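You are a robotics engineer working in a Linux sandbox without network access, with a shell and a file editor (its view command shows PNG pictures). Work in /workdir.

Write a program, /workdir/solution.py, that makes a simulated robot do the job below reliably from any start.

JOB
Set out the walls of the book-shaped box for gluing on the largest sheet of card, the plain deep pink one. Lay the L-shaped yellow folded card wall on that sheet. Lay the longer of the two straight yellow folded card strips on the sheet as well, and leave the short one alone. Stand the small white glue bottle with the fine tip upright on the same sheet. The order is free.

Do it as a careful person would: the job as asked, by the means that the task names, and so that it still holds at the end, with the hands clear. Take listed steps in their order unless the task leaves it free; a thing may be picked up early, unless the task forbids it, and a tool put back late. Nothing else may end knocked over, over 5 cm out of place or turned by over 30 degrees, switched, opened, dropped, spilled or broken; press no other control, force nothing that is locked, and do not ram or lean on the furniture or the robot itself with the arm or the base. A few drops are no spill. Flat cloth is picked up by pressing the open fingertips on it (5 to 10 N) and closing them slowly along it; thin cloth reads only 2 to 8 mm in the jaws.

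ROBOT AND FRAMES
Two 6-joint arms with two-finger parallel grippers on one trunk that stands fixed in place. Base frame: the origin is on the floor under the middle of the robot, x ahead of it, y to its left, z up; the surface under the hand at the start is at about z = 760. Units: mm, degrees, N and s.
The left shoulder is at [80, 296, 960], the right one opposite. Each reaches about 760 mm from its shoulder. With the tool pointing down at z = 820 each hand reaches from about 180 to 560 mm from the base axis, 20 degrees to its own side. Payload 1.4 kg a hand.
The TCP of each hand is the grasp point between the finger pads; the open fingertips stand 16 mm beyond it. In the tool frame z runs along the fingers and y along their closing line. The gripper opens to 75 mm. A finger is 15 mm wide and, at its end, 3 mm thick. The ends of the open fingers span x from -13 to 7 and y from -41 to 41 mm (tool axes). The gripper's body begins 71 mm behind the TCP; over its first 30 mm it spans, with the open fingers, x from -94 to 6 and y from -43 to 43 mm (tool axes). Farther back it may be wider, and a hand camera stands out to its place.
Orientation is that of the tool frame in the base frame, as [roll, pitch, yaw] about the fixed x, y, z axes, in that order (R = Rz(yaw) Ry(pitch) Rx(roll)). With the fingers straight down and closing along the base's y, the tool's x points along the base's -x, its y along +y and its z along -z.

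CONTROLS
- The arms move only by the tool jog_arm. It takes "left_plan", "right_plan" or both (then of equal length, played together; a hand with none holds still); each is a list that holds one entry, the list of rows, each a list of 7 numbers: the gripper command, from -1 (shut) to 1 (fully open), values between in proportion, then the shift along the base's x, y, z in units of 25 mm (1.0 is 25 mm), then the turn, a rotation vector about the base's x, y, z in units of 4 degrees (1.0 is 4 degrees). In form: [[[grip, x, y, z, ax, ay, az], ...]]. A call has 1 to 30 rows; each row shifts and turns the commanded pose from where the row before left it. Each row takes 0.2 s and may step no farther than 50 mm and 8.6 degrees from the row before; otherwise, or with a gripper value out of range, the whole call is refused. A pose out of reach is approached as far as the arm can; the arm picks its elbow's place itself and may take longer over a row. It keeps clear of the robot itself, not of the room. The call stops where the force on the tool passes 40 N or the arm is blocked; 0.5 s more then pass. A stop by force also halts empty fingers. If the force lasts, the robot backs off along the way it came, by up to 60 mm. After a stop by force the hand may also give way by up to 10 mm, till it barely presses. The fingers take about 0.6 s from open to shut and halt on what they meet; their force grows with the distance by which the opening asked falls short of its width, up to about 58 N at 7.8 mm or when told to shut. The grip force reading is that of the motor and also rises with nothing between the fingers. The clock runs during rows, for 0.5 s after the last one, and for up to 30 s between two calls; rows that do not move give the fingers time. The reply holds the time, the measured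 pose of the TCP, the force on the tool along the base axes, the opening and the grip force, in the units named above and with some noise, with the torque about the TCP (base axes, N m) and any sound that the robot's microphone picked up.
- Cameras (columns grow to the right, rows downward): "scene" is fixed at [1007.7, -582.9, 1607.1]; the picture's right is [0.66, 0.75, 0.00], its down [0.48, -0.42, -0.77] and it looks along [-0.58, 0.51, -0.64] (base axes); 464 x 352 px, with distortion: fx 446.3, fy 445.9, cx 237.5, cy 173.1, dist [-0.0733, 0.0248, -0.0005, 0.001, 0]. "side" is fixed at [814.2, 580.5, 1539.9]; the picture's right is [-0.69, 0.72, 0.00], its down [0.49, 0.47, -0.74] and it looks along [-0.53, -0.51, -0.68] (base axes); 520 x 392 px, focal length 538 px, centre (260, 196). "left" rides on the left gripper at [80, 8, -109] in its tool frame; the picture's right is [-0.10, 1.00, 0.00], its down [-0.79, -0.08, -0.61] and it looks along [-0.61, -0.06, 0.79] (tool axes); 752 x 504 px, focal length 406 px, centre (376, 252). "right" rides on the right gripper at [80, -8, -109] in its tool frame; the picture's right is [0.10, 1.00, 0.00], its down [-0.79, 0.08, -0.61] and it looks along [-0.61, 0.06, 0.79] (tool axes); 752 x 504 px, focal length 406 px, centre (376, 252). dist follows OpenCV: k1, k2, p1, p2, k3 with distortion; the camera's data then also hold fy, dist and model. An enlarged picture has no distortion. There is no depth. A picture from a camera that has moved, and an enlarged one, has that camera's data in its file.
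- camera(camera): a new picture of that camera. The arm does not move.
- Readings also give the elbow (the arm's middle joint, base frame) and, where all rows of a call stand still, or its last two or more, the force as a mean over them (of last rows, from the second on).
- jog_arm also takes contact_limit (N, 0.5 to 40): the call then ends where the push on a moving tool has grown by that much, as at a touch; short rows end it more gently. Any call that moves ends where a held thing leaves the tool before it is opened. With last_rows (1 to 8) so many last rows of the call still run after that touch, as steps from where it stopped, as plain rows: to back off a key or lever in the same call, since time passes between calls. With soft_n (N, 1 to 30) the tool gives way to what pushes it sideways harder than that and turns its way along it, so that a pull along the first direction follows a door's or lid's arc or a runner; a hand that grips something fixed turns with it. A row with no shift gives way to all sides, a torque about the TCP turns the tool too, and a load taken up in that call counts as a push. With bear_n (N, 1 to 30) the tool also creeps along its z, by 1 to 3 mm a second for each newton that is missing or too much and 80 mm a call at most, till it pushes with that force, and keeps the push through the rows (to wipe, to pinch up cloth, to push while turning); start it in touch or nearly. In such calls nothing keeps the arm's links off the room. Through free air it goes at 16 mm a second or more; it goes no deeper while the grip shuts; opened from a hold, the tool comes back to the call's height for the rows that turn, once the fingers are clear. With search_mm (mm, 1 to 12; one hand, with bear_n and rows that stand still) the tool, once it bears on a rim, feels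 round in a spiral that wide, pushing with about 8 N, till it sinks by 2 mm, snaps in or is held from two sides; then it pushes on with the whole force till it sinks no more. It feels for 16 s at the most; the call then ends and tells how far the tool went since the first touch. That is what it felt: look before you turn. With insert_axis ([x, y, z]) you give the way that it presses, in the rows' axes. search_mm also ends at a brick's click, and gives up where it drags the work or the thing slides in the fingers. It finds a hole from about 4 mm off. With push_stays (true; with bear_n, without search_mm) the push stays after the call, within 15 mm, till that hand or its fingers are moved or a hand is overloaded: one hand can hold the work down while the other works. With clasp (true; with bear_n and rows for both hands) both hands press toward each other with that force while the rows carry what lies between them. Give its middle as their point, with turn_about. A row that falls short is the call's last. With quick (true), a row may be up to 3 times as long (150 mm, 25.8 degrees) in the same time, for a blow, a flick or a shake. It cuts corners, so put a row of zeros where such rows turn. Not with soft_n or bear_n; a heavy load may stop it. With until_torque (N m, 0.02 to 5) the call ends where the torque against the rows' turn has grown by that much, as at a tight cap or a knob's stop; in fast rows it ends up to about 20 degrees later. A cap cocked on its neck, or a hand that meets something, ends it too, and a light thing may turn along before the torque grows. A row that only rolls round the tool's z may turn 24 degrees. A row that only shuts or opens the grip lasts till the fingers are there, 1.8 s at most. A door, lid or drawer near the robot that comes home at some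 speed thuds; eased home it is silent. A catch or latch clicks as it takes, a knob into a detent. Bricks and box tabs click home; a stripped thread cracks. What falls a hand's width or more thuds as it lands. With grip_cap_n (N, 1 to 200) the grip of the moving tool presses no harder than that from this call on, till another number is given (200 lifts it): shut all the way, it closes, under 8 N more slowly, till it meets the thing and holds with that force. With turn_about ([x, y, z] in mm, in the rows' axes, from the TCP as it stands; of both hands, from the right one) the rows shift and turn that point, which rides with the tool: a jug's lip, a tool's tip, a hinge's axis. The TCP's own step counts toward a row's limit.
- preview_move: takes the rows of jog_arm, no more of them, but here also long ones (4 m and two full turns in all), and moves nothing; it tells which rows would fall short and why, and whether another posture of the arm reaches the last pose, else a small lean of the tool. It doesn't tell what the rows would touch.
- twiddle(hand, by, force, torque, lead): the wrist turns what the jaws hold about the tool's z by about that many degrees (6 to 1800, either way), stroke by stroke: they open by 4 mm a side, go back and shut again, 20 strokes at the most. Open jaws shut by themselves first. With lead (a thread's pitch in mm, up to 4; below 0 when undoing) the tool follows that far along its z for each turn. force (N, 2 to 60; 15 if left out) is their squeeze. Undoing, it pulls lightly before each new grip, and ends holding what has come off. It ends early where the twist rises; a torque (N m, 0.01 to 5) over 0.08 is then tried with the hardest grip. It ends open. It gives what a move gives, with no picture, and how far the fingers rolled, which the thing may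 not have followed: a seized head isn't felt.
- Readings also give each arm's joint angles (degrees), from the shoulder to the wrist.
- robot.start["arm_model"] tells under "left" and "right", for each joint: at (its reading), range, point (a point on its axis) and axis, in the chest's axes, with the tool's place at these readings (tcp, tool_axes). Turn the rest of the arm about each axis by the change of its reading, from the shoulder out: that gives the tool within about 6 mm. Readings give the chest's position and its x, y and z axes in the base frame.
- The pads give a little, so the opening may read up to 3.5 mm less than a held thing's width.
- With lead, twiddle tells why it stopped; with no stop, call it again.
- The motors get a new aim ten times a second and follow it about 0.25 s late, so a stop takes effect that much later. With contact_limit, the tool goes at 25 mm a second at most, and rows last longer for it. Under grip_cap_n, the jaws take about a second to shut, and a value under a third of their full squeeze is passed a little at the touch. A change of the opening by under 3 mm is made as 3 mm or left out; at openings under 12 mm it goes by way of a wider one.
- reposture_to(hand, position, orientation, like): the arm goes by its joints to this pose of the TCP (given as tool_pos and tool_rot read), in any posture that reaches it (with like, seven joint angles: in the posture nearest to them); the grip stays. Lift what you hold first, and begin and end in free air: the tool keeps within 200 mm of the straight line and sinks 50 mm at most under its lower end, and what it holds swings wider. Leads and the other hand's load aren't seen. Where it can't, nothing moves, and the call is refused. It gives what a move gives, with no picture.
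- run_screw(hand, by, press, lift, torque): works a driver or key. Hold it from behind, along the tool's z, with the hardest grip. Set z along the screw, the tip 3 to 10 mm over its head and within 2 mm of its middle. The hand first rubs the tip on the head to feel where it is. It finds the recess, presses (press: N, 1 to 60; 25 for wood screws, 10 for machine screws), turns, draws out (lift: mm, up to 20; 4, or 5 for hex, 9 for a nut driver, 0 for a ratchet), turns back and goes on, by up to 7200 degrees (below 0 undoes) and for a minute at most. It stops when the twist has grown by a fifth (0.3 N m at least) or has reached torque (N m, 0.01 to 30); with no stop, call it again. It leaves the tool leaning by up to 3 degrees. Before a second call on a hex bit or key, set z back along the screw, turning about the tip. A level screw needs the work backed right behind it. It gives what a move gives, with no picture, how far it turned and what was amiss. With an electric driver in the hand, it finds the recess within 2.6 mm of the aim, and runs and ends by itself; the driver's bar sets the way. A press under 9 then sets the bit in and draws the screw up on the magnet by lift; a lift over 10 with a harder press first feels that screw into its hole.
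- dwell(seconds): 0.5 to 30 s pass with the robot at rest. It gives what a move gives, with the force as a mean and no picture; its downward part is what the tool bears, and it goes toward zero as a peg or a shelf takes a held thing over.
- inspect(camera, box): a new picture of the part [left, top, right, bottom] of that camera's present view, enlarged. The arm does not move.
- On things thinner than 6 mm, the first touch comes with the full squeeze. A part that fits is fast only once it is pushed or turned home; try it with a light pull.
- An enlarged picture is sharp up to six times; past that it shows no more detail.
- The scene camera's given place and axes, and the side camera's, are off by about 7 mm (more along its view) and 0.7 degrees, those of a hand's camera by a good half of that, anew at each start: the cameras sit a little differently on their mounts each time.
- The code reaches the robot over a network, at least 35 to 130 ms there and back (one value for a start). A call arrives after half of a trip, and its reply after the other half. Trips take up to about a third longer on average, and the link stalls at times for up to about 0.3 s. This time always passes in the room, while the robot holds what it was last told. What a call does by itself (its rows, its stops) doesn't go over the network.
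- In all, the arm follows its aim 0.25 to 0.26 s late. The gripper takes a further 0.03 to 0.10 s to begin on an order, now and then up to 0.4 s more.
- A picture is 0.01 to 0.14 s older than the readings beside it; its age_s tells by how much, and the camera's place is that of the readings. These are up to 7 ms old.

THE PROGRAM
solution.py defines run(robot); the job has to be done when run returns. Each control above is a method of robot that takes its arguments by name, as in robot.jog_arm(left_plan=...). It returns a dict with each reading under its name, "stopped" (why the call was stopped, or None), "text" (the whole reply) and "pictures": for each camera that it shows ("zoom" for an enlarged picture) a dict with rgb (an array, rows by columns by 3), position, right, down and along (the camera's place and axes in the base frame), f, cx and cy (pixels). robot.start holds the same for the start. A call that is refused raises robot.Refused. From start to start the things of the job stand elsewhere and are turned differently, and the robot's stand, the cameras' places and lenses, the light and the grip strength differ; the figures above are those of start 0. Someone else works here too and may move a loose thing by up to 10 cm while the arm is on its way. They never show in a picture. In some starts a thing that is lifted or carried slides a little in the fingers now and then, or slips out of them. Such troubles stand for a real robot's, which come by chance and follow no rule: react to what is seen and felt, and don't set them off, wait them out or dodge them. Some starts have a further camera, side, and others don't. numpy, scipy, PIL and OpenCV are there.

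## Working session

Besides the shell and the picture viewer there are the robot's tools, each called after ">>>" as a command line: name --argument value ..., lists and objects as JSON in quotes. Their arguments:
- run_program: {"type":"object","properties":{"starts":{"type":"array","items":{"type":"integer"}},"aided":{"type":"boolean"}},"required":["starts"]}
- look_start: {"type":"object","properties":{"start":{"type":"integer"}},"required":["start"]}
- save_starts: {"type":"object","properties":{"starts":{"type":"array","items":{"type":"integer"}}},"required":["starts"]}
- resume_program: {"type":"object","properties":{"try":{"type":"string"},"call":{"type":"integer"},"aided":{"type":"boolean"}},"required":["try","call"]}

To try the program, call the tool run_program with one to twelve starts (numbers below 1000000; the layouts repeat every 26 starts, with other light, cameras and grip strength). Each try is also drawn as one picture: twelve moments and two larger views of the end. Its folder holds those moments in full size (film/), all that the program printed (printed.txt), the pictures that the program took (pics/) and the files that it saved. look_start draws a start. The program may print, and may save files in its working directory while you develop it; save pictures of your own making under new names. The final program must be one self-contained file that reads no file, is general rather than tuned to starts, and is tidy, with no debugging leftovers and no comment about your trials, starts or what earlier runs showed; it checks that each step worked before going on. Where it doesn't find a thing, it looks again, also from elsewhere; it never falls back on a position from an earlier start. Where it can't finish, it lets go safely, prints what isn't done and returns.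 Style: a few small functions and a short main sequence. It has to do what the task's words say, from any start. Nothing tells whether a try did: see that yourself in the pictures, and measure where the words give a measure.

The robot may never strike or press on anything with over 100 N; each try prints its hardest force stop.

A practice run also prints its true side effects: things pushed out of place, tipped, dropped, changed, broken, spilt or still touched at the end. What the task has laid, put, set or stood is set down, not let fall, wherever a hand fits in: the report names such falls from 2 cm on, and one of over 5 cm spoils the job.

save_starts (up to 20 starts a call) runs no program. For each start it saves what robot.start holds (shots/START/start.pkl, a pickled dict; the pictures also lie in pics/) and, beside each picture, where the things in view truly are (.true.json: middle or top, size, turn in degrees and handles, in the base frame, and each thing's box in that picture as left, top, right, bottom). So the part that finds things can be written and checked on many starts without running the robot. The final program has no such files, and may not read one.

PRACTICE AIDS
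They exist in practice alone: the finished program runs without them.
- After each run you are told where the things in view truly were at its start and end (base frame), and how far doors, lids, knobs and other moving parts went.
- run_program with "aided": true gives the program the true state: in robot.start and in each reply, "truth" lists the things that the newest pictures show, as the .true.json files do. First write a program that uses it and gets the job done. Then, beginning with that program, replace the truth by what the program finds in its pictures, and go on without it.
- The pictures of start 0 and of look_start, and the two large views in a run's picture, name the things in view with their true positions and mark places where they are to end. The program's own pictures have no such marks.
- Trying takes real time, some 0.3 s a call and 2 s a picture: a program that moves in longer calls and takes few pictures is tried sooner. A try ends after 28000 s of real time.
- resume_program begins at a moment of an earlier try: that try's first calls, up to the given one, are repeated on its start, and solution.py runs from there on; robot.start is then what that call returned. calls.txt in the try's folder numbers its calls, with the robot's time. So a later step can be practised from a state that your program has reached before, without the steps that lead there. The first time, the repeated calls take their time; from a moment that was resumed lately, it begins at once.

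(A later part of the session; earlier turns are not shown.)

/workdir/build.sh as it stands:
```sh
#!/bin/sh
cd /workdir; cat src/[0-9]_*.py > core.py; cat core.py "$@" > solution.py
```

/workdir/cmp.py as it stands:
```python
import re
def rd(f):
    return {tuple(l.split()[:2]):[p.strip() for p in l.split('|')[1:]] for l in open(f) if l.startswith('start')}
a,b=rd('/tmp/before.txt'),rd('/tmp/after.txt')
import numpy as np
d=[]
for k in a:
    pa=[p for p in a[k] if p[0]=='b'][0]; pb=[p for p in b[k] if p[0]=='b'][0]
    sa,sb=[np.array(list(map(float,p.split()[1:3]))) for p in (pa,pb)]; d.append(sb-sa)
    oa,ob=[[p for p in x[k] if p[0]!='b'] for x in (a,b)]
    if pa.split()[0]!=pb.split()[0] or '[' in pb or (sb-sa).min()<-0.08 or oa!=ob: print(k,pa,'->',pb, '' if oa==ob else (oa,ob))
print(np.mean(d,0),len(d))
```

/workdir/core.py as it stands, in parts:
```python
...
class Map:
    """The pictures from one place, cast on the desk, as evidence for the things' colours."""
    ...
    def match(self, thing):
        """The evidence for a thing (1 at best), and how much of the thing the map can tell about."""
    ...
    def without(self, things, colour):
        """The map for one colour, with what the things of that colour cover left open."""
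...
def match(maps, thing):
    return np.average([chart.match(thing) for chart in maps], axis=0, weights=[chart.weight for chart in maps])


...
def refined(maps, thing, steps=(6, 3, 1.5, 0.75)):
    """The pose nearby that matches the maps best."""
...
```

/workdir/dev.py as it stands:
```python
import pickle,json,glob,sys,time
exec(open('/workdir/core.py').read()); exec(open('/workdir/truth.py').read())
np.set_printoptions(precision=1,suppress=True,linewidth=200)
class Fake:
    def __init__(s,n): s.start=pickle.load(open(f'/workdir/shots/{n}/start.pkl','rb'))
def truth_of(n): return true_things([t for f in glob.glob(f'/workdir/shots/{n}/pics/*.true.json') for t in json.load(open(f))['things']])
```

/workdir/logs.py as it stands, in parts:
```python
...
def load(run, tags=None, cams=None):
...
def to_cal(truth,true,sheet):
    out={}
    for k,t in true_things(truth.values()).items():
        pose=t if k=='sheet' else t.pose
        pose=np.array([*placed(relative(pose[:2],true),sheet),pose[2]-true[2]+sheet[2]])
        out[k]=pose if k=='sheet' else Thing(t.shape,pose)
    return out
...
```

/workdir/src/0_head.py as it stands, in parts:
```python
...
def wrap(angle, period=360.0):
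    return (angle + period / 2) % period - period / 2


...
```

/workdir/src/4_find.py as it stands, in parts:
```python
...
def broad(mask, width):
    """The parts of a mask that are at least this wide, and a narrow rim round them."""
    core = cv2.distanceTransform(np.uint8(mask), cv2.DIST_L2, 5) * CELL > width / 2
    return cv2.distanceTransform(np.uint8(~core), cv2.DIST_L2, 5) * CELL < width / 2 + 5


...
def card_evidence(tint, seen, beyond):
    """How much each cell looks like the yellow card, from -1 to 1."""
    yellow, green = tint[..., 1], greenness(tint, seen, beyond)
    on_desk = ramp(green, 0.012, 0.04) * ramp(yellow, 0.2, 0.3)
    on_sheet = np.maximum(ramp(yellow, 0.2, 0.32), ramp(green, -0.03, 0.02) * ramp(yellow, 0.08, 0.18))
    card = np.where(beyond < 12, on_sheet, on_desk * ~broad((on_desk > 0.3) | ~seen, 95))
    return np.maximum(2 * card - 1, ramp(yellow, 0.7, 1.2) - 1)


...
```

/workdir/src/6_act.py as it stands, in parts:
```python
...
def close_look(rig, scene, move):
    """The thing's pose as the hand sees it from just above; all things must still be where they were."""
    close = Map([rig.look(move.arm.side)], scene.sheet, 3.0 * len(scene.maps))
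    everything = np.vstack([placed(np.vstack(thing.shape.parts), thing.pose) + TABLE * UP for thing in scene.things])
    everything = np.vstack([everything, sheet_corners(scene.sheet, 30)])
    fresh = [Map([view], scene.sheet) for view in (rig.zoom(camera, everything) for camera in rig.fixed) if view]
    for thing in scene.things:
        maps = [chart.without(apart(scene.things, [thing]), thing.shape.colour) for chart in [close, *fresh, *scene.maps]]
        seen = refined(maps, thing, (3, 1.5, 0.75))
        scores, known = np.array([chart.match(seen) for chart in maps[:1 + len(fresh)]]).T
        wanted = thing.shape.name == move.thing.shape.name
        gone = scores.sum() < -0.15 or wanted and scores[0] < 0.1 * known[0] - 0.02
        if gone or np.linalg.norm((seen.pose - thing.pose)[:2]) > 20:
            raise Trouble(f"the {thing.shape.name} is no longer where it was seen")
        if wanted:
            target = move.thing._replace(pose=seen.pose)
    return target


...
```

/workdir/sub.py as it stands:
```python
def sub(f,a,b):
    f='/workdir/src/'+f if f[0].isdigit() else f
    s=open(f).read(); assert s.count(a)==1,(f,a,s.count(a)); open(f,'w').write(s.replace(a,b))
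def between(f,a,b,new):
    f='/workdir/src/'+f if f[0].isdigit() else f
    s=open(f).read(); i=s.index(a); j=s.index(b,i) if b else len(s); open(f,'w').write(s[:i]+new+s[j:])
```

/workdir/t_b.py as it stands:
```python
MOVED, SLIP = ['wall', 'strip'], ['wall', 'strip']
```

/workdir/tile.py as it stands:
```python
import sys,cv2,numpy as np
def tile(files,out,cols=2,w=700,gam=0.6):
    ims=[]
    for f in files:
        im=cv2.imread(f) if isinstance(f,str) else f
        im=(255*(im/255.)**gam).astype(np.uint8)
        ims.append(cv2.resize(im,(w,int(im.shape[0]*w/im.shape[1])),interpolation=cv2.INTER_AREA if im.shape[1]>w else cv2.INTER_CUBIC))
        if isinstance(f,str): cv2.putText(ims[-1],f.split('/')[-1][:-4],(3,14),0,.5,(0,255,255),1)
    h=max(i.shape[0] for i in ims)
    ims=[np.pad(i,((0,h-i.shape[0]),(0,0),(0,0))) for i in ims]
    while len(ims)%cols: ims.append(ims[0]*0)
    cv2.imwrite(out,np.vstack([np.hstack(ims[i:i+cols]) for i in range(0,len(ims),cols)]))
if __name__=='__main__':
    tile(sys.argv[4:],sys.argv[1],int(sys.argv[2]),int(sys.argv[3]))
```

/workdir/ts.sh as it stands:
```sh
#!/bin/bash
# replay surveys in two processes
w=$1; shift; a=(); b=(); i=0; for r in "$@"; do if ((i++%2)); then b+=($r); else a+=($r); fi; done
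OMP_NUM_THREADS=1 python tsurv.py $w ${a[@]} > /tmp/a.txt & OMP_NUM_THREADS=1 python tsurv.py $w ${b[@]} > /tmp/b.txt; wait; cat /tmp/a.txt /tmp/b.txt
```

View /workdir/v/a.png

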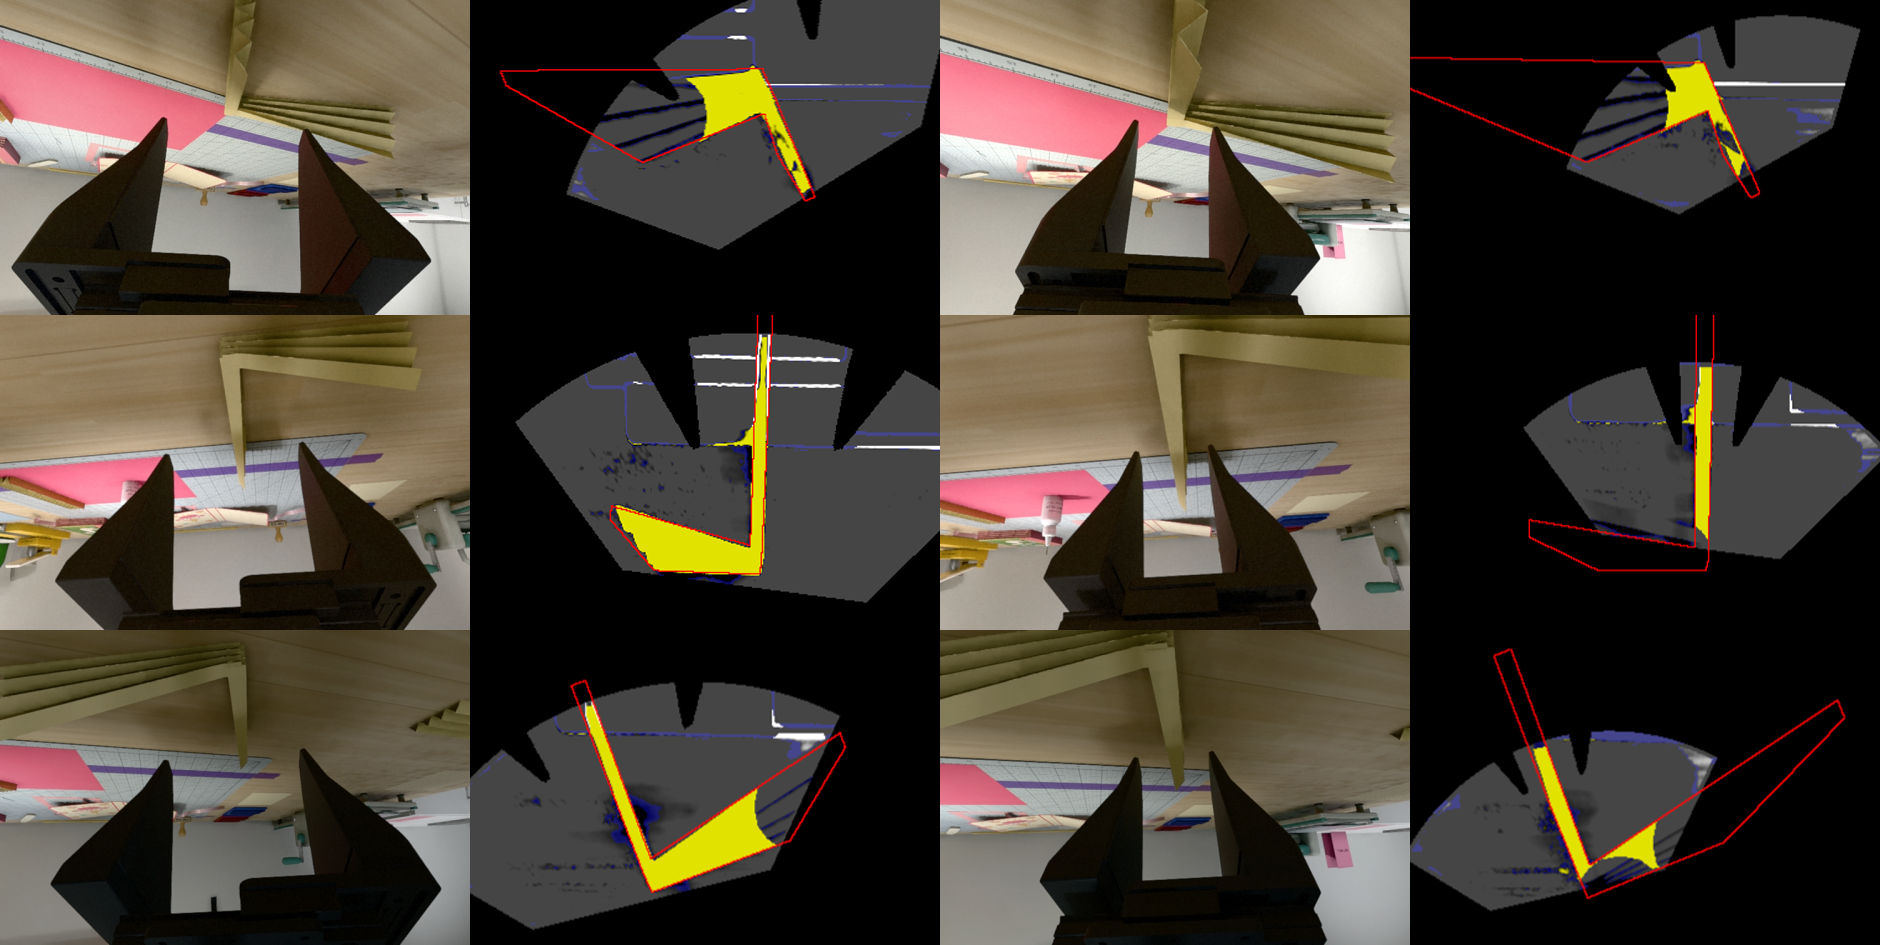

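```bash
cd /workdir; cp /tmp/after.txt /tmp/before.txt; cat > t.py <<'EOF'
from sub import *
sub('4_find.py','''    card = np.where(beyond < 12, on_sheet, on_desk * ~broad((on_desk > 0.3) | ~seen, 95))
''','''    card = np.select([beyond < 12, broad((on_desk > 0.3) | ~seen, 95)], [on_sheet, on_desk / 2], on_desk)
''')
EOF
python t.py; ./build.sh; ./ts.sh all $(ls runs | grep -E '^(008|009|011)') > /tmp/after.txt 2>&1; python cmp.py | cut -c1-260
```

```text
('start105', '0') b 0.60 0.55 -> b 0.60 0.55 (['s 0.94 0.84', 'w 0.73 0.76', 'short 0.28 0.90 y544'], ['s 0.94 0.84', 'w 0.73 0.76', 'short 0.29 0.90 y544'])
('start113', '3') b 0.75 0.74 -> b 0.75 0.74 (['w 0.71 0.77', 's 0.80 0.68', 'short 0.87 0.00 y506'], ['w 0.71 0.77', 's 0.80 0.68', 'short 0.87 0.00 y508'])
('start201', '2') b* 0.47 0.25 [ -0.  16. -92.] -> b* 0.47 0.25 [ -0.  16. -92.] 
('start209', '2') b* 0.71 0.70 [ -8. -15.  64.] -> b* 0.71 0.71 [ -8. -15.  64.] 
('start209', '6') b 0.69 0.87 -> b 0.69 0.87 (['short 0.82 0.91 y546', 'w 0.84 0.69', 's 0.80 0.69'], ['short 0.82 0.91 y548', 'w 0.84 0.69', 's 0.80 0.69'])
('start222', '0') b 0.43 0.51 -> b 0.43 0.51 (['s 0.83 0.93', 'w 0.69 0.82', 'short 0.14 0.87 y495'], ['s 0.83 0.93', 'w 0.69 0.82', 'short 0.15 0.87 y495'])
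('start222', '1') b 0.50 0.49 -> b 0.50 0.49 (['s 0.83 0.94', 'w 0.71 0.80', 'short 0.15 0.86 y494'], ['s 0.83 0.94', 'w 0.71 0.80', 'short 0.16 0.85 y494'])
('start222', '2') b 0.40 0.83 -> b 0.40 0.83 (['s 0.77 0.94', 'w 0.71 0.80', 'short 0.14 0.87 y495'], ['s 0.77 0.94', 'w 0.71 0.80', 'short 0.15 0.85 y495'])
('start222', '3') b 0.39 0.83 -> b 0.39 0.83 (['w 0.70 0.81', 's 0.74 0.78', 'short 0.13 0.87 y496'], ['w 0.70 0.81', 's 0.74 0.78', 'short 0.16 0.84 y494'])
('start222', '4') b 0.39 0.82 -> b 0.39 0.82 (['w 0.80 0.79', 's 0.74 0.78', 'short 0.14 0.87 y495'], ['w 0.80 0.79', 's 0.74 0.78', 'short 0.15 0.87 y495'])
('start19', '0') b 0.43 0.53 -> b 0.43 0.53 (['w 0.84 0.90', 's* 0.78 0.92', 'short 0.10 0.86 y495'], ['w 0.84 0.90', 's* 0.78 0.92', 'short 0.12 0.84 y495'])
('start19', '1') b 0.47 0.85 -> b 0.47 0.85 (['s 0.82 0.95', 'w 0.85 0.89', 'short 0.11 0.85 y495'], ['s 0.82 0.95', 'w 0.85 0.89', 'short 0.10 0.86 y495'])
('start19', '2') b 0.49 0.84 -> b 0.49 0.84 (['w 0.86 0.90', 's 0.72 0.81', 'short 0.10 0.86 y495'], ['w 0.86 0.90', 's 0.72 0.81', 'short 0.10 0.86 y496'])
('start20', '0') b 0.82 0.72 -> b 0.82 0.72 (['s 0.81 0.85', 'short 0.53 0.87 y592', 'w 0.71 0.61'], ['short 0.55 0.87 y591', 's 0.81 0.85', 'w 0.71 0.61'])
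('start20', '1') b 0.82 0.70 -> b 0.82 0.70 (['short 0.52 0.88 y592', 'w 0.70 0.58', 's 0.69 0.77'], ['short 0.54 0.88 y593', 'w 0.70 0.58', 's 0.69 0.77'])
('start20', '2') b 0.35 0.74 -> b 0.35 0.74 (['short 0.53 0.88 y592', 'w 0.71 0.57', 's 0.69 0.77'], ['short 0.56 0.88 y592', 'w 0.71 0.57', 's 0.69 0.77'])
('start20', '3') b 0.36 0.74 -> b 0.36 0.74 (['w 0.81 0.83', 'short 0.52 0.88 y592', 's 0.69 0.78'], ['short 0.55 0.88 y592', 'w 0.81 0.83', 's 0.69 0.78'])
('start104', '1') b? 0.53 -0.00 -> b? 0.53 -0.01 (['w 0.71 0.37', 's? 0.90 0.00'], ['w 0.71 0.38', 's? 0.90 0.00'])
('start104', '6') b? 0.55 -0.01 -> b? 0.55 -0.01 (['w 0.72 0.38', 's? 0.90 0.00'], ['w 0.72 0.39', 's? 0.90 0.00'])
('start208', '0') b 0.60 0.79 -> b 0.60 0.79 (['w 0.77 0.83', 's 0.80 0.84', 'short -0.02 0.89 y653'], ['w 0.77 0.83', 's 0.80 0.84', 'short -0.01 0.89 y650'])
('start208', '1') b 0.59 0.73 -> b 0.59 0.73 (['s 0.89 0.93', 'w 0.78 0.85', 'short -0.01 0.89 y650'], ['s 0.89 0.93', 'w 0.78 0.85', 'short -0.01 0.90 y652'])
('start208', '2') b* 0.83 0.80 [-12.  12. -56.] -> b* 0.83 0.80 [-12.  12. -56.] (['s 0.90 0.93', 'w 0.77 0.86', 'short -0.02 0.90 y650'], ['s 0.90 0.93', 'w 0.77 0.86', 'short -0.01 0.90 y650'])
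('start208', '3') b* 0.73 0.78 [-11.  12. -55.] -> b* 0.73 0.78 [-11.  12. -55.] 
('start208', '4') b* 0.82 0.71 [  2. -18. 102.] -> b* 0.82 0.71 [  2. -18. 102.] (['s 0.90 0.93', 'w 0.77 0.86', 'short -0.02 0.91 y653'], ['s 0.90 0.93', 'w 0.77 0.86', 'short -0.01 0.91 y653'])
('start208', '5') b* 0.85 0.85 [ -9. -15.  66.] -> b* 0.85 0.85 [ -9. -15.  66.] 
('start208', '6') b* 0.73 0.83 [   7.   15. -119.] -> b* 0.73 0.83 [   7.   15. -119.] (['s 0.90 0.93', 'w 0.79 0.85', 'short -0.01 0.89 y654'], ['s 0.90 0.93', 'w 0.79 0.85', 'short -0.01 0.89 y649'])
('start208', '7') b 0.66 0.45 -> b 0.66 0.45 (['s 0.90 0.93', 'w 0.78 0.85', 'short -0.01 0.89 y650'], ['s 0.90 0.93', 'w 0.78 0.85', 'short -0.01 0.89 y649'])
('start208', '9') b 0.59 0.79 -> b 0.59 0.79 (['w 0.77 0.83', 's 0.79 0.81', 'short -0.01 0.89 y650'], ['w 0.77 0.83', 's 0.79 0.81', 'short 0.00 0.88 y647'])
[-0.00042105 -0.00010526] 95
```

```bash
cd /workdir; cat > tclose.py <<'EOF'
exec(open('logs.py').read())
out={}
for run in sys.argv[1:]:
    V=load(run,['move'],['left','right']); seen={}
    for v in V:
        tag=v.L['tag']; seen[tag]=seen.get(tag,0)+1; k=tag.split()[1]
        if v.L['width']<35 or seen[tag]>2: continue
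        sheet=v.L['sheet']; S=v.L['truth']['sheet of card']; T=to_cal(v.L['truth'],np.array([*S['centre'][:2],sheet[2]+wrap(S['yaw']-sheet[2],180)]),sheet)
        m=Map([v],sheet).without([t for j,t in T.items() if j not in (k,'sheet')],T[k].shape.colour); t=refined([m],T[k],(1.5,.75)); s,kn=m.match(t)
        out.setdefault((k,seen[tag]),[]).append((round(s-0.1*kn+.02,2),round(kn,2),run[9:]))
for k,v in sorted(out.items()): print(k,len(v),[(float(a),float(b),c) for a,b,c in sorted(v)[:5]])
EOF
python tclose.py $(ls runs | grep -E '^(008|009|012)')
```

```text
('bottle', 1) 24 [(0.29, 0.53, '104'), (0.3, 0.53, '111'), (0.31, 0.54, '104'), (0.33, 0.59, '267'), (0.39, 0.6, '110')]
('bottle', 2) 8 [(0.1, 0.48, '267'), (0.25, 0.73, '272'), (0.28, 0.75, '280'), (0.4, 0.58, '263'), (0.48, 0.69, '271')]
('strip', 1) 22 [(0.59, 0.77, '0'), (0.6, 0.69, '110'), (0.62, 0.74, '106'), (0.64, 0.77, '109'), (0.64, 0.77, '114')]
('strip', 2) 8 [(0.59, 0.74, '276'), (0.61, 0.73, '272'), (0.66, 0.78, '271'), (0.67, 0.76, '283'), (0.67, 0.79, '269')]
('wall', 1) 21 [(0.23, 0.28, '269'), (0.25, 0.29, '105'), (0.25, 0.31, '113'), (0.32, 0.38, '2'), (0.4, 0.62, '109')]
('wall', 2) 8 [(0.12, 0.14, '269'), (0.17, 0.23, '276'), (0.18, 0.2, '280'), (0.18, 0.23, '271'), (0.22, 0.25, '267')]
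```

```bash
cd /workdir; cat > t.py <<'EOF'
from sub import *
sub('6_act.py','''        scores, known = np.array([chart.match(seen) for chart in maps[:1 + len(fresh)]]).T
''','''        scores = [chart.match(seen)[0] for chart in maps[:1 + len(fresh)]]
''')
sub('6_act.py','''        gone = scores.sum() < -0.15 or wanted and scores[0] < 0.1 * known[0] - 0.02
''','''        gone = sum(scores) < -0.15 or wanted and scores[0] < -0.03
''')
EOF
python t.py; ./build.sh truth.py shadow.py trouble.py t_b.py
```

```text
(no output)
```

>>> run_program --starts '[313,316,320,324,330,336]' --aided true

```text
start 313: the program ran to its end; ended at 329 s after 252 calls; force stops 0; side effects: none; picture: runs/013_start313/film.png
truly, at the start (base frame, mm): folded card corner middle [322.0, 117.0, 769.0], turned 25.0 degrees; sheet of card middle [530.0, -50.0, 762.0], turned 0.0 degrees; long folded card strip middle [356.0, -87.0, 768.0], turned 0.0 degrees; fine-tip glue bottle middle [338.0, -161.0, 801.0], turned -10.0 degrees; yellow fold middle [292.0, 37.0, 805.0], turned to 0.0 degrees (shut -9.0, open 23.0); yellow fold middle [271.0, 86.0, 794.0], turned to 0.0 degrees (shut -9.0, open 23.0); yellow fold middle [271.0, 86.0, 788.0], turned to 0.0 degrees (shut -7.0, open 15.0); yellow fold middle [294.0, 36.0, 797.0], turned to 0.0 degrees (shut -7.0, open 15.0); yellow fold middle [271.0, 85.0, 782.0], turned to 0.0 degrees (shut -6.0, open 14.0); yellow fold middle [294.0, 35.0, 788.0], turned to 0.0 degrees (shut -6.0, open 14.0); yellow fold middle [272.0, 85.0, 777.0], turned to 0.0 degrees (shut -6.0, open 12.0); yellow fold middle [295.0, 35.0, 781.0], turned to 0.0 degrees (shut -6.0, open 12.0); yellow fold middle [327.0, 209.0,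 801.0], turned to 0.0 degrees (shut -8.0, open 21.0); yellow fold middle [249.0, 136.0, 782.0], turned to 0.0 degrees (shut -4.0, open 15.0); yellow fold middle [272.0, 85.0, 771.0], turned to 0.0 degrees (shut -5.0, open 11.0); yellow fold middle [293.0, 194.0, 791.0], turned to 0.0 degrees (shut -8.0, open 21.0)
truly, at the end (base frame, mm): folded card corner middle [536.0, -20.0, 771.0], turned -29.0 degrees; sheet of card middle [529.0, -50.0, 762.0], turned 0.0 degrees; long folded card strip middle [530.0, -129.0, 769.0], turned -31.0 degrees; fine-tip glue bottle middle [503.0, -48.0, 803.0], turned -39.0 degrees; yellow fold middle [236.0, 493.0, 765.0], turned to 0.0 degrees (shut -40.0, open 40.0); yellow fold middle [236.0, 550.0, 765.0], turned to 0.0 degrees (shut -67.0, open 109.0); yellow fold middle [250.0, 493.0, 765.0], turned to 0.0 degrees (shut -40.0, open 40.0); short folded card strip middle [250.0, 550.0, 765.0], turned -90.0 degrees; yellow fold middle [264.0, 493.0, 765.0], turned to 0.0 degrees (shut -40.0, open 40.0); yellow fold middle [265.0, 550.0, 765.0], turned to -0.0 degrees (shut -67.0, open 109.0); yellow fold middle [279.0, 550.0, 765.0], turned to 0.0 degrees (shut -67.0, open 109.0); card blank middle [475.0, -410.0, 760.0], turned -88.0 degrees
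truly, parts that move: yellow fold turns from -9 (shut) to 23 (open) degrees: 0 at the start, 0 to 0 on the way, 0 at the end; yellow fold turns from -9 (shut) to 23 (open) degrees: 0 at the start, 0 to 0 on the way, 0 at the end; yellow fold turns from -7 (shut) to 15 (open) degrees: 0 at the start, 0 to 0.2 on the way, 0.2 at the end; yellow fold turns from -7 (shut) to 15 (open) degrees: 0 at the start, 0 to 0 on the way, 0 at the end; yellow fold turns from -6 (shut) to 14 (open) degrees: 0 at the start, 0 to 0 on the way, 0 at the end; yellow fold turns from -6 (shut) to 14 (open) degrees: 0 at the start, 0 to 0 on the way, 0 at the end; yellow fold turns from -6 (shut) to 12 (open) degrees: 0 at the start, 0 to 0 on the way, 0 at the end; yellow fold turns from -6 (shut) to 12 (open) degrees: 0 at the start, 0 to 0 on the way, 0 at the end
A step did not work: staged slip.
A step did not work: the L-shaped wall is no longer where it was seen.
All three things are on the sheet.

start 316: the program ran to its end; ended at 364 s after 267 calls; force stops 0; side effects: none; picture: runs/013_start316/film.png
truly, at the start (base frame, mm): folded card corner middle [359.0, 37.0, 769.0], turned 93.0 degrees; sheet of card middle [580.0, -100.0, 762.0], turned 0.0 degrees; long folded card strip middle [406.0, -137.0, 768.0], turned 0.0 degrees; fine-tip glue bottle middle [389.0, -313.0, 801.0], turned -101.0 degrees; yellow fold middle [300.0, 443.0, 765.0], turned to 0.0 degrees (shut -40.0, open 40.0); yellow fold middle [293.0, 443.0, 765.0], turned to -0.0 degrees (shut -40.0, open 40.0); yellow fold middle [307.0, 443.0, 765.0], turned to -0.0 degrees (shut -40.0, open 40.0); yellow fold middle [286.0, 443.0, 765.0], turned to 0.0 degrees (shut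 -40.0, open 40.0); yellow fold middle [314.0, 443.0, 765.0], turned to 0.0 degrees (shut -40.0, open 40.0); yellow fold middle [322.0, 443.0, 765.0], turned to -0.0 degrees (shut -40.0, open 40.0); short folded card strip middle [300.0, 500.0, 765.0], turned -90.0 degrees; yellow fold middle [293.0, 500.0, 765.0], turned to -0.0 degrees (shut -67.0, open 109.0); yellow fold middle [307.0, 500.0, 765.0], turned to 0.0 degrees (shut -67.0, open 109.0); yellow fold middle [286.0, 500.0, 765.0], turned to 0.0 degrees (shut -67.0, open 109.0); yellow fold middle [314.0, 500.0, 765.0], turned to -0.0 degrees (shut -67.0, open 109.0); yellow fold middle [279.0, 500.0, 765.0], turned to 0.0 degrees (shut -67.0, open 109.0)
truly, at the end (base frame, mm): folded card corner middle [648.0, -83.0, 771.0], turned 32.0 degrees; sheet of card middle [579.0, -102.0, 762.0], turned 1.0 degrees; long folded card strip middle [508.0, -134.0, 769.0], turned 92.0 degrees; fine-tip glue bottle middle [587.0, -196.0, 803.0], turned -129.0 degrees; yellow fold middle [286.0, 500.0, 765.0], turned to 0.0 degrees (shut -67.0, open 109.0); yellow fold middle [286.0, 557.0, 765.0], turned to 0.0 degrees (shut -40.0, open 40.0); yellow fold middle [286.0, 443.0, 765.0], turned to 0.0 degrees (shut -40.0, open 40.0); short folded card strip middle [300.0, 500.0, 765.0], turned -90.0 degrees; yellow fold middle [300.0, 557.0, 765.0], turned to 0.0 degrees (shut -40.0, open 40.0); yellow fold middle [300.0, 443.0, 765.0], turned to 0.0 degrees (shut -40.0, open 40.0); yellow fold middle [314.0, 500.0, 765.0], turned to -0.0 degrees (shut -67.0, open 109.0); yellow fold middle [315.0, 557.0, 765.0], turned to 0.0 degrees (shut -40.0, open 40.0); yellow fold middle [314.0, 443.0, 765.0], turned to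 0.0 degrees (shut -40.0, open 40.0); yellow fold middle [329.0, 500.0, 765.0], turned to 0.0 degrees (shut -67.0, open 109.0)
truly, parts that move: yellow fold turns from -40 (shut) to 40 (open) degrees: 0 at the start, 0 to 0 on the way, 0 at the end; yellow fold turns from -40 (shut) to 40 (open) degrees: -0 at the start, -0 to -0 on the way, 0 at the end; yellow fold turns from -40 (shut) to 40 (open) degrees: 0 at the start, 0 to 0 on the way, 0 at the end; yellow fold turns from -67 (shut) to 109 (open) degrees: -0 at the start, -0 to -0 on the way, -0 at the end; yellow fold turns from -67 (shut) to 109 (open) degrees: 0 at the start, 0 to 0 on the way, 0 at the end; yellow fold turns from -67 (shut) to 109 (open) degrees: 0 at the start, 0 to 0 on the way, 0 at the end; yellow fold turns from -67 (shut) to 109 (open) degrees: -0 at the start, -0 to -0 on the way, -0 at the end; yellow fold turns from -67 (shut) to 109 (open) degrees: 0 at the start, 0 to 0 on the way, 0 at the end
A step did not work: the L-shaped wall is no longer where it was seen.
A step did not work: staged slip.
All three things are on the sheet.

start 320: the program ran to its end; ended at 352 s after 257 calls; force stops 0; side effects: none; picture: runs/013_start320/film.png
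truly, at the start (base frame, mm): folded card corner middle [401.0, 111.0, 770.0], turned 3.0 degrees; sheet of card middle [580.0, -50.0, 762.0], turned 0.0 degrees; long folded card strip middle [406.0, -87.0, 768.0], turned 0.0 degrees; fine-tip glue bottle middle [297.0, -258.0, 801.0], turned -69.0 degrees; yellow fold middle [341.0, 103.0, 794.0], turned to 0.0 degrees (shut -9.0, open 23.0); yellow fold middle [343.0, 49.0, 805.0], turned to 0.0 degrees (shut -9.0, open 23.0); yellow fold middle [342.0, 102.0, 788.0], turned to 0.0 degrees (shut -7.0, open 15.0); yellow fold middle [343.0, 47.0, 797.0], turned to 0.0 degrees (shut -7.0, open 15.0); yellow fold middle [342.0, 101.0, 782.0], turned to 0.0 degrees (shut -6.0, open 14.0); yellow fold middle [342.0, 101.0, 777.0], turned to 0.0 degrees (shut -6.0, open 12.0); yellow fold middle [344.0, 47.0, 789.0], turned to 0.0 degrees (shut -6.0, open 14.0); yellow fold middle [340.0, 157.0, 782.0], turned to 0.0 degrees (shut -4.0, open 15.0); yellow fold middle [340.0, 156.0, 780.0], turned to 0.0 degrees (shut -6.0, open 14.0); yellow fold middle [342.0, 101.0, 771.0], turned to 0.0 degrees (shut -5.0, open 11.0); yellow fold middle [340.0, 156.0, 776.0], turned to 0.0 degrees (shut -6.0, open 11.0); yellow fold middle [344.0, 46.0, 781.0], turned to 0.0 degrees (shut -6.0, open 12.0)
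truly, at the end (base frame, mm): folded card corner middle [574.0, -19.0, 771.0], turned 1.0 degrees; sheet of card middle [580.0, -50.0, 762.0], turned 0.0 degrees; long folded card strip middle [589.0, -157.0, 769.0], turned 0.0 degrees; fine-tip glue bottle middle [571.0, -50.0, 803.0], turned -122.0 degrees; yellow fold middle [286.0, 493.0, 765.0], turned to 0.0 degrees (shut -40.0, open 40.0); yellow fold middle [286.0, 550.0, 765.0], turned to 0.0 degrees (shut -67.0, open 109.0); yellow fold middle [300.0, 493.0, 765.0], turned to 0.0 degrees (shut -40.0, open 40.0); short folded card strip middle [300.0, 550.0, 765.0], turned -90.0 degrees; yellow fold middle [314.0, 493.0, 765.0], turned to 0.0 degrees (shut -40.0, open 40.0); yellow fold middle [315.0, 550.0, 765.0], turned to -0.0 degrees (shut -67.0, open 109.0); yellow fold middle [300.0, 607.0, 765.0], turned to 0.0 degrees (shut -40.0, open 40.0); yellow fold middle [329.0, 550.0, 765.0], turned to 0.0 degrees (shut -67.0, open 109.0); yellow fold middle [315.0, 607.0, 765.0], turned to 0.0 degrees (shut -40.0, open 40.0)
truly, parts that move: yellow fold turns from -9 (shut) to 23 (open) degrees: 0 at the start, 0 to 0.6 on the way, 0.6 at the end; yellow fold turns from -9 (shut) to 23 (open) degrees: 0 at the start, 0 to 0 on the way, 0 at the end; yellow fold turns from -7 (shut) to 15 (open) degrees: 0 at the start, 0 to 0.4 on the way, 0.4 at the end; yellow fold turns from -7 (shut) to 15 (open) degrees: 0 at the start, 0 to 0 on the way, 0 at the end; yellow fold turns from -6 (shut) to 14 (open) degrees: 0 at the start, 0 to 0 on the way, 0 at the end; yellow fold turns from -6 (shut) to 12 (open) degrees: 0 at the start, 0 to 0.2 on the way, 0.2 at the end; yellow fold turns from -6 (shut)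 to 14 (open) degrees: 0 at the start, 0 to 0 on the way, 0 at the end; yellow fold turns from -4 (shut) to 15 (open) degrees: 0 at the start, 0 to 0.4 on the way, 0.4 at the end
A step did not work: the L-shaped wall is no longer where it was seen.
A step did not work: staged slip.
All three things are on the sheet.

start 324: the program ran to its end; ended at 338 s after 246 calls; force stops 0; side effects: none; picture: runs/013_start324/film.png
truly, at the start (base frame, mm): folded card corner middle [357.0, 72.0, 769.0], turned -86.0 degrees; sheet of card middle [580.0, 0.0, 762.0], turned 0.0 degrees; long folded card strip middle [406.0, -37.0, 768.0], turned 0.0 degrees; fine-tip glue bottle middle [366.0, -111.0, 801.0], turned -156.0 degrees; yellow fold middle [293.0, 128.0, 805.0], turned to 0.0 degrees (shut -9.0, open 23.0); yellow fold middle [292.0, 127.0, 797.0], turned to 0.0 degrees (shut -7.0, open 15.0); yellow fold middle [347.0, 131.0, 794.0], turned to 0.0 degrees (shut -9.0, open 23.0); yellow fold middle [291.0, 127.0, 788.0], turned to 0.0 degrees (shut -6.0, open 14.0); yellow fold middle [346.0, 130.0, 788.0], turned to 0.0 degrees (shut -7.0, open 15.0); yellow fold middle [291.0, 127.0, 781.0], turned to 0.0 degrees (shut -6.0, open 12.0); yellow fold middle [346.0, 130.0, 782.0], turned to 0.0 degrees (shut -6.0, open 14.0); yellow fold middle [290.0, 127.0, 774.0], turned to 0.0 degrees (shut -5.0, open 11.0); yellow fold middle [346.0, 130.0, 777.0], turned to 0.0 degrees (shut -6.0, open 12.0); yellow fold middle [345.0, 130.0, 771.0], turned to 0.0 degrees (shut -5.0, open 11.0); yellow fold middle [290.0, 126.0, 768.0], turned to 0.0 degrees (shut -5.0, open 9.0); yellow fold middle [345.0, 129.0, 767.0], turned to 0.0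 degrees (shut -5.0, open 9.0)
truly, at the end (base frame, mm): folded card corner middle [583.0, 60.0, 771.0], turned -90.0 degrees; sheet of card middle [580.0, 0.0, 762.0], turned 0.0 degrees; long folded card strip middle [519.0, -30.0, 769.0], turned 90.0 degrees; fine-tip glue bottle middle [616.0, -93.0, 803.0], turned 144.0 degrees; yellow fold middle [286.0, 543.0, 765.0], turned to 0.0 degrees (shut -40.0, open 40.0); yellow fold middle [300.0, 543.0, 765.0], turned to 0.0 degrees (shut -40.0, open 40.0)
truly, parts that move: yellow fold turns from -9 (shut) to 23 (open) degrees: 0 at the start, 0 to 0 on the way, 0 at the end; yellow fold turns from -7 (shut) to 15 (open) degrees: 0 at the start, 0 to 0 on the way, 0 at the end; yellow fold turns from -9 (shut) to 23 (open) degrees: 0 at the start, 0 to 0 on the way, 0 at the end; yellow fold turns from -6 (shut) to 14 (open) degrees: 0 at the start, 0 to 0 on the way, 0 at the end; yellow fold turns from -7 (shut) to 15 (open) degrees: 0 at the start, 0 to 0 on the way, 0 at the end; yellow fold turns from -6 (shut) to 12 (open) degrees: 0 at the start, 0 to 0 on the way, 0 at the end; yellow fold turns from -6 (shut) to 14 (open) degrees: 0 at the start, 0 to 0 on the way, 0 at the end; yellow fold turns from -5 (shut) to 11 (open) degrees: 0 at the start, 0 to 0 on the way, 0 at the end
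A step did not work: the L-shaped wall is no longer where it was seen.
A step did not work: staged slip.
All three things are on the sheet.

start 330: the program ran to its end; ended at 364 s after 256 calls; force stops 0; side effects: none; picture: runs/013_start330/film.png
truly, at the start (base frame, mm): folded card corner middle [320.0, 275.0, 770.0], turned 146.0 degrees; sheet of card middle [530.0, -50.0, 762.0], turned 0.0 degrees; long folded card strip middle [356.0, -87.0, 768.0], turned 0.0 degrees; fine-tip glue bottle middle [389.0, -228.0, 801.0], turned 51.0 degrees; yellow fold middle [299.0, 189.0, 782.0], turned to 0.0 degrees (shut -5.0, open 16.0); yellow fold middle [299.0, 189.0, 779.0], turned to 0.0 degrees (shut -6.0, open 14.0); yellow fold middle [299.0, 189.0, 776.0], turned to 0.0 degrees (shut -6.0, open 12.0); yellow fold middle [341.0, 203.0, 783.0], turned to 0.0 degrees (shut -4.0, open 15.0); yellow fold middle [299.0, 189.0, 772.0], turned to 0.0 degrees (shut -5.0, open 9.0); yellow fold middle [342.0, 203.0, 780.0], turned to 0.0 degrees (shut -6.0, open 14.0); yellow fold middle [269.0, 210.0, 791.0], turned to 0.0 degrees (shut -8.0, open 21.0); yellow fold middle [299.0, 189.0, 768.0], turned to 0.0 degrees (shut -4.0, open 7.0); yellow fold middle [342.0, 203.0, 776.0], turned to 0.0 degrees (shut -6.0, open 11.0); yellow fold middle [299.0, 189.0, 765.0], turned to 0.0 degrees (shut -4.0, open 6.0); yellow fold middle [342.0, 204.0, 773.0], turned to 0.0 degrees (shut -5.0, open 9.0); yellow fold middle [268.0, 211.0, 786.0], turned to 0.0 degrees (shut -6.0, open 14.0)
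truly, at the end (base frame, mm): folded card corner middle [523.0, -80.0, 771.0], turned 0.0 degrees; sheet of card middle [530.0, -49.0, 762.0], turned 0.0 degrees; long folded card strip middle [537.0, 64.0, 769.0], turned 0.0 degrees; fine-tip glue bottle middle [531.0, -143.0, 803.0], turned 52.0 degrees; yellow fold middle [236.0, 550.0, 765.0], turned to 0.0 degrees (shut -67.0, open 109.0); short folded card strip middle [250.0, 550.0, 765.0], turned -90.0 degrees; yellow fold middle [264.0, 493.0, 765.0], turned to 0.0 degrees (shut -40.0, open 40.0); yellow fold middle [265.0, 550.0, 765.0], turned to -0.0 degrees (shut -67.0, open 109.0); yellow fold middle [279.0, 550.0, 765.0], turned to 0.0 degrees (shut -67.0, open 109.0); card blank middle [475.0, -410.0, 760.0], turned -88.0 degrees
truly, parts that move: yellow fold turns from -5 (shut) to 16 (open) degrees: 0 at the start, 0 to 0 on the way, 0 at the end; yellow fold turns from -6 (shut) to 14 (open) degrees: 0 at the start, 0 to 0 on the way, 0 at the end; yellow fold turns from -6 (shut) to 12 (open) degrees: 0 at the start, 0 to 0 on the way, 0 at the end; yellow fold turns from -4 (shut) to 15 (open) degrees: 0 at the start, 0 to 0.2 on the way, 0.2 at the end; yellow fold turns from -5 (shut) to 9 (open) degrees: 0 at the start, 0 to 0 on the way, 0 at the end; yellow fold turns from -6 (shut) to 14 (open) degrees: 0 at the start, 0 to 0 on the way, 0 at the end; yellow fold turns from -8 (shut) to 21 (open) degrees: 0 at the start, 0 to 0 on the way, 0 at the end; yellow fold turns from -4 (shut) to 7 (open) degrees: 0 at the start, 0 to 0 on the way, 0 at the end
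A step did not work: the long strip is no longer where it was seen.
A step did not work: staged slip.
All three things are on the sheet.

start 336: the program ran to its end; ended at 437 s after 294 calls; force stops 0; side effects: none; picture: runs/013_start336/film.png
truly, at the start (base frame, mm): folded card corner middle [317.0, 127.0, 769.0], turned -90.0 degrees; sheet of card middle [530.0, -50.0, 762.0], turned 0.0 degrees; long folded card strip middle [356.0, -87.0, 768.0], turned 0.0 degrees; fine-tip glue bottle middle [273.0, -125.0, 801.0], turned -129.0 degrees; yellow fold middle [350.0, -107.0, 767.0], turned to -0.0 degrees (shut -41.0, open 135.0); yellow fold middle [357.0, -102.0, 768.0], turned to -0.0 degrees (shut -43.0, open 133.0); yellow fold middle [257.0, 187.0, 806.0], turned to 0.0 degrees (shut -9.0, open 23.0); yellow fold middle [356.0, -97.0, 768.0], turned to -0.0 degrees (shut -45.0, open 131.0); yellow fold middle [356.0, -92.0, 768.0], turned to -0.5 degrees (shut -47.0, open 129.0); yellow fold middle [256.0, 187.0, 797.0], turned to 0.0 degrees (shut -7.0, open 15.0); yellow fold middle [356.0, -82.0, 768.0], turned to -0.0 degrees (shut -49.0, open 127.0); yellow fold middle [356.0, -76.0, 768.0], turned to -1.7 degrees (shut -51.0, open 125.0); yellow fold middle [267.0, -103.0, 766.0], turned to 0.0 degrees (shut -40.0, open 40.0); yellow fold middle [350.0, -74.0, 768.0], turned to -2.6 degrees (shut -25.0, open 151.0); yellow fold middle [312.0, 186.0, 795.0], turned to 0.0 degrees (shut -9.0, open 23.0); yellow fold middle [256.0, 187.0, 789.0], turned to 0.0 degrees (shut -6.0, open 14.0)
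truly, at the end (base frame, mm): folded card corner middle [522.0, -80.0, 771.0], turned -179.0 degrees; sheet of card middle [530.0, -50.0, 762.0], turned 0.0 degrees; long folded card strip middle [472.0, -27.0, 769.0], turned -89.0 degrees; fine-tip glue bottle middle [597.0, 59.0, 803.0], turned -40.0 degrees; yellow fold middle [236.0, 550.0, 765.0], turned to 0.0 degrees (shut -67.0, open 109.0); short folded card strip middle [250.0, 550.0, 765.0], turned -90.0 degrees; yellow fold middle [265.0, 550.0, 765.0], turned to -0.0 degrees (shut -67.0, open 109.0); yellow fold middle [279.0, 550.0, 765.0], turned to 0.0 degrees (shut -67.0, open 109.0); card blank middle [475.0, -410.0, 760.0], turned -88.0 degrees
truly, parts that move: yellow fold turns from -41 (shut) to 135 (open) degrees: -0 at the start, -0 to -0 on the way, -0 at the end; yellow fold turns from -43 (shut) to 133 (open) degrees: -0 at the start, -0 to -0 on the way, -0 at the end; yellow fold turns from -9 (shut) to 23 (open) degrees: 0 at the start, 0 to 0 on the way, 0 at the end; yellow fold turns from -45 (shut) to 131 (open) degrees: -0 at the start, -0 to -0 on the way, -0 at the end; yellow fold turns from -47 (shut) to 129 (open) degrees: -0.5 at the start, -0.5 to -0.5 on the way, -0.5 at the end; yellow fold turns from -7 (shut) to 15 (open) degrees: 0 at the start, 0 to 0 on the way, 0 at the end; yellow fold turns from -49 (shut) to 127 (open) degrees: -0 at the start, -0 to -0 on the way, -0 at the end; yellow fold turns from -51 (shut) to 125 (open) degrees: -1.7 at the start, -1.7 to -1.7 on the way, -1.7 at the end
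A step did not work: the glue bottle is no longer where it was seen.
A step did not work: the long strip is no longer where it was seen.
A step did not work: staged slip.
All three things are on the sheet.
```

```bash
cd /workdir; cut -c1-200 runs/013_start336/notes.txt; for r in 313 316 320 324 330; do grep -E 'STAGED' -A4 runs/013_start$r/notes.txt | grep -E 'STAGED|survey' | cut -c1-170; done
```

```text
calib [534.3 -49.9   0.2] [0.7 0.8 0.6 1.  0.7 0.6 0.7 0.9 0.7 1. ] [array([-0.4, -0.6,  0.8, -2.1,  0.6,  1. , -4.3, -1.4, -2. ]), array([ 0.6, -0.6,  0.6,  0.6,  0.2,  2.1,  1.9, -3.9, -4.4])]
survey0 t56 2 maps [534.2 -49.9   0.2] strip [-1.  0.  0.] m-161 wall [-1. -1. -1.] m-198 short [259. 551.  90.] m-509 bottle [1. 1. 0.] m-164
move0 bottle left [  0.   0.  17. 255.] 37.0 [597.8  62.3  90.2]
STAGE moved strip slip strip
  close [-1.5 -0.8  0. ] bottle [-1.  0.  0.] [0.44, 0.66]
  let go [] 55.9 [-321.4 -188.3   36.7] [-3.5, 5.1, 1.9]
  TROUBLE the glue bottle is no longer where it was seen t83
survey1 t99 3 maps [534.1 -49.9   0.2] strip [-1.  0.  0.] m-161 wall [-1. -1. -1.] m-198 short [260. 549.  90.] m-507 bottle [-3.  2.  0.] m-168
move1 bottle left [  0.   0.  17. 255.] 37.0 [597.8  62.3  90.2]
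  close [ 0.  -2.2  0. ] bottle [-3. -1.  0.] [0.49, 0.64]
  close [0.8 1.5 0. ] bottle [-2.  1.  0.] [-0.01, 0.53]
  let go [25.9, 25.9, 25.9] 25.9 [0.3 0.2 0.8] [0.5, -0.7, 1.9]
survey2 t166 2 maps [534.1 -50.    0.2] strip [ 0. -1.  1.] m-160 wall [-1. -1. -1.] m-198 short [259. 551.  90.] m-509 bottle [ 1. -1.  0.] m24
move2 wall right [-20.   83.5   4.  180. ] 37.0 [524.3 -82.  180.2]
  close [0.  0.7 0. ] wall [-1.  0. -1.] [0.42, 0.55]
  close [ 0.7 -0.8 -0.5] wall [-0. -1. -1.] [0.25, 0.36000001430511475]
  let go [25.9, 12.0, 12.0, 12.0] 12.0 [0.6 0.1 0.8] [0.3, 0.1, 2.0]
survey3 t227 2 maps [534.1 -49.9   0.2] strip [ 0. -1.  0.] m-160 wall [ 2.  1. -1.] m31 short [260. 550.  89.] m-509 bottle [ 0. -1.  0.] m25
move3 strip right [0.  0.  2.5 0. ] 18.0 [484.1 -34.1  90.2]
  close [-0.8  0.   0. ] strip [-1. -1.  0.] [0.72, 0.78]
  close [-0.8  0.   0. ] strip [-1. -1.  0.] [0.72, 0.78]
  STAGED move strip [354.5 -90.4   0. ] [428.1 -72.9 -18.8]
  let go [12.0, 1.2, 1.2, 1.2, 1.2] 74.9 [-159.6  -56.3   82.9] [-1.9, -3.7, -0.3]
  TROUBLE the long strip is no longer where it was seen t295
survey4 t307 3 maps [534.1 -49.8   0.2] strip [-3.  1.  1.] m-86 wall [0. 3. 0.] m31 short [259. 551.  90.] m-509 bottle [-0.  1.  0.] m25
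move4 strip left [ 15.   -0.    2.5 180. ] 25.0 [474.  -18.   90.2]
  close [ 2.1 -0.7 -0.5] strip [-1.  0.  0.] [0.71, 0.83]
  close [ 1.2  1.2 -0.5] strip [ 0.  1. -0.] [0.61, 0.75]
  STAGED slip strip [445.1 -39.4 812.3 -51.3  25.2]
  let go [] 60.0 [-28.8 -38.9  30.5] [0.3, -0.6, -1.4]
  TROUBLE staged slip t359
survey5 t374 3 maps [534.1 -51.3   0.6] strip [-4.  2. -0.] m-40 wall [ 0.  2. -1.] m32 short [259. 551.  90.] m-513 bottle [-0. -1.  0.] m25
move5 strip left [ 15.   -0.    2.5 180. ] 25.0 [473.8 -19.9  90.6]
  close [ 1.  -1.1  0. ] strip [-3.  1. -0.] [0.7, 0.85]
  close [ 2.3 -3.  -0.5] strip [-0. -2. -1.] [0.67, 0.82]
  let go [60.0, 1.7, 1.7, 1.7] 1.7 [-1.5  1.2 -3.2] [-4.6, 3.0, 0.0]
survey6 t434 2 maps [534.1 -50.1   0.2] wall [2. 2. 0.] m30 short [260. 550.  89.] m-509 strip [ 0.  1. -1.] m27 bottle [ 0. -0.  0.] m25
  STAGED slip strip [373.6 -89.5 808.   -0.1  17.7]
survey2 t154 3 maps [533.  -46.6   0.1] strip [-3.  2.  0.] m-136 wall [ 1. -2. -1.] m-197 short [261. 545.  89.] m-500 bottle [-0.  1.  0.] m66
  STAGED move wall [326.5 118.7  24.1] [387.9 162.7  45. ]
survey4 t280 3 maps [532.2 -46.5  -0.1] wall [-2. -2. -0.] m-168 short [262. 546.  89.] m-500 strip [-2.  1.  0.] m13 bottle [-1. -2.  0.] m65
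  STAGED move wall [360.8  35.7  93.8] [394.1  73.6  82.7]
survey3 t243 3 maps [ 580.8 -102.7   -0.1] strip [-2. -0.  0.] m19 short [308. 494.  90.] m-504 wall [-1.  0. -0.] m-177 bottle [-0. -0.  0.] m40
  STAGED slip wall [431.6  53.4 810.9  58.2  36.9]
survey4 t301 3 maps [ 579.8 -104.2    0.9] short [308. 504.  89.] m-521 strip [-2. -2. -1.] m17 wall [ 0. -2. -1.] m-89 bottle [-1. -1.  0.] m40
  STAGED move wall [406.3 109.5   2.2] [430.   96.6   5. ]
survey3 t251 3 maps [582.3 -50.4  -0.4] short [314. 544.  90.] m-500 strip [-1. -1.  0.] m17 wall [ 1. -1.  1.] m-116 bottle [-3. -1.  0.] m80
  STAGED slip wall [452.4  75.4 812.4 -87.9  31. ]
survey4 t302 3 maps [582.2 -50.4  -0.4] short [314. 545.  90.] m-501 wall [ 1. -1. -1.] m-27 strip [-0. -1.  0.] m17 bottle [-2. -1.  0.] m81
  STAGED move wall [359.6  71.4 273.7] [369.5 128.9 291.8]
survey2 t176 3 maps [583.1  -0.7   0. ] strip [-1. -0.  0.] m-161 wall [-2.  1. -0.] m-211 bottle [-2. -3.  0.] m40
  STAGED slip wall [395.  171.3 811.1  19.   25.1]
survey3 t226 3 maps [583.1  -0.8  -0. ] strip [-2. -1.  0.] m-162 wall [-0.  2. -1.] m-165 bottle [-1. -1.  0.] m41
  STAGED move strip [353.  -92.5   0.5] [371.4 -61.4  25.3]
survey2 t186 3 maps [533.6 -51.1   0.2] strip [-3.  0.  2.] m-144 wall [-1.  1.  0.] m-222 short [255. 544.  90.] m-503 bottle [ 0. -0.  0.] m41
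  STAGED slip strip [397.6 -50.4 810.3  21.3  24.7]
survey3 t247 3 maps [533.6 -51.1   0.2] strip [-3.  1.  1.] m-118 wall [-1.  1.  0.] m-222 short [255. 543.  90.] m-503 bottle [-1.  1.  0.] m42
```

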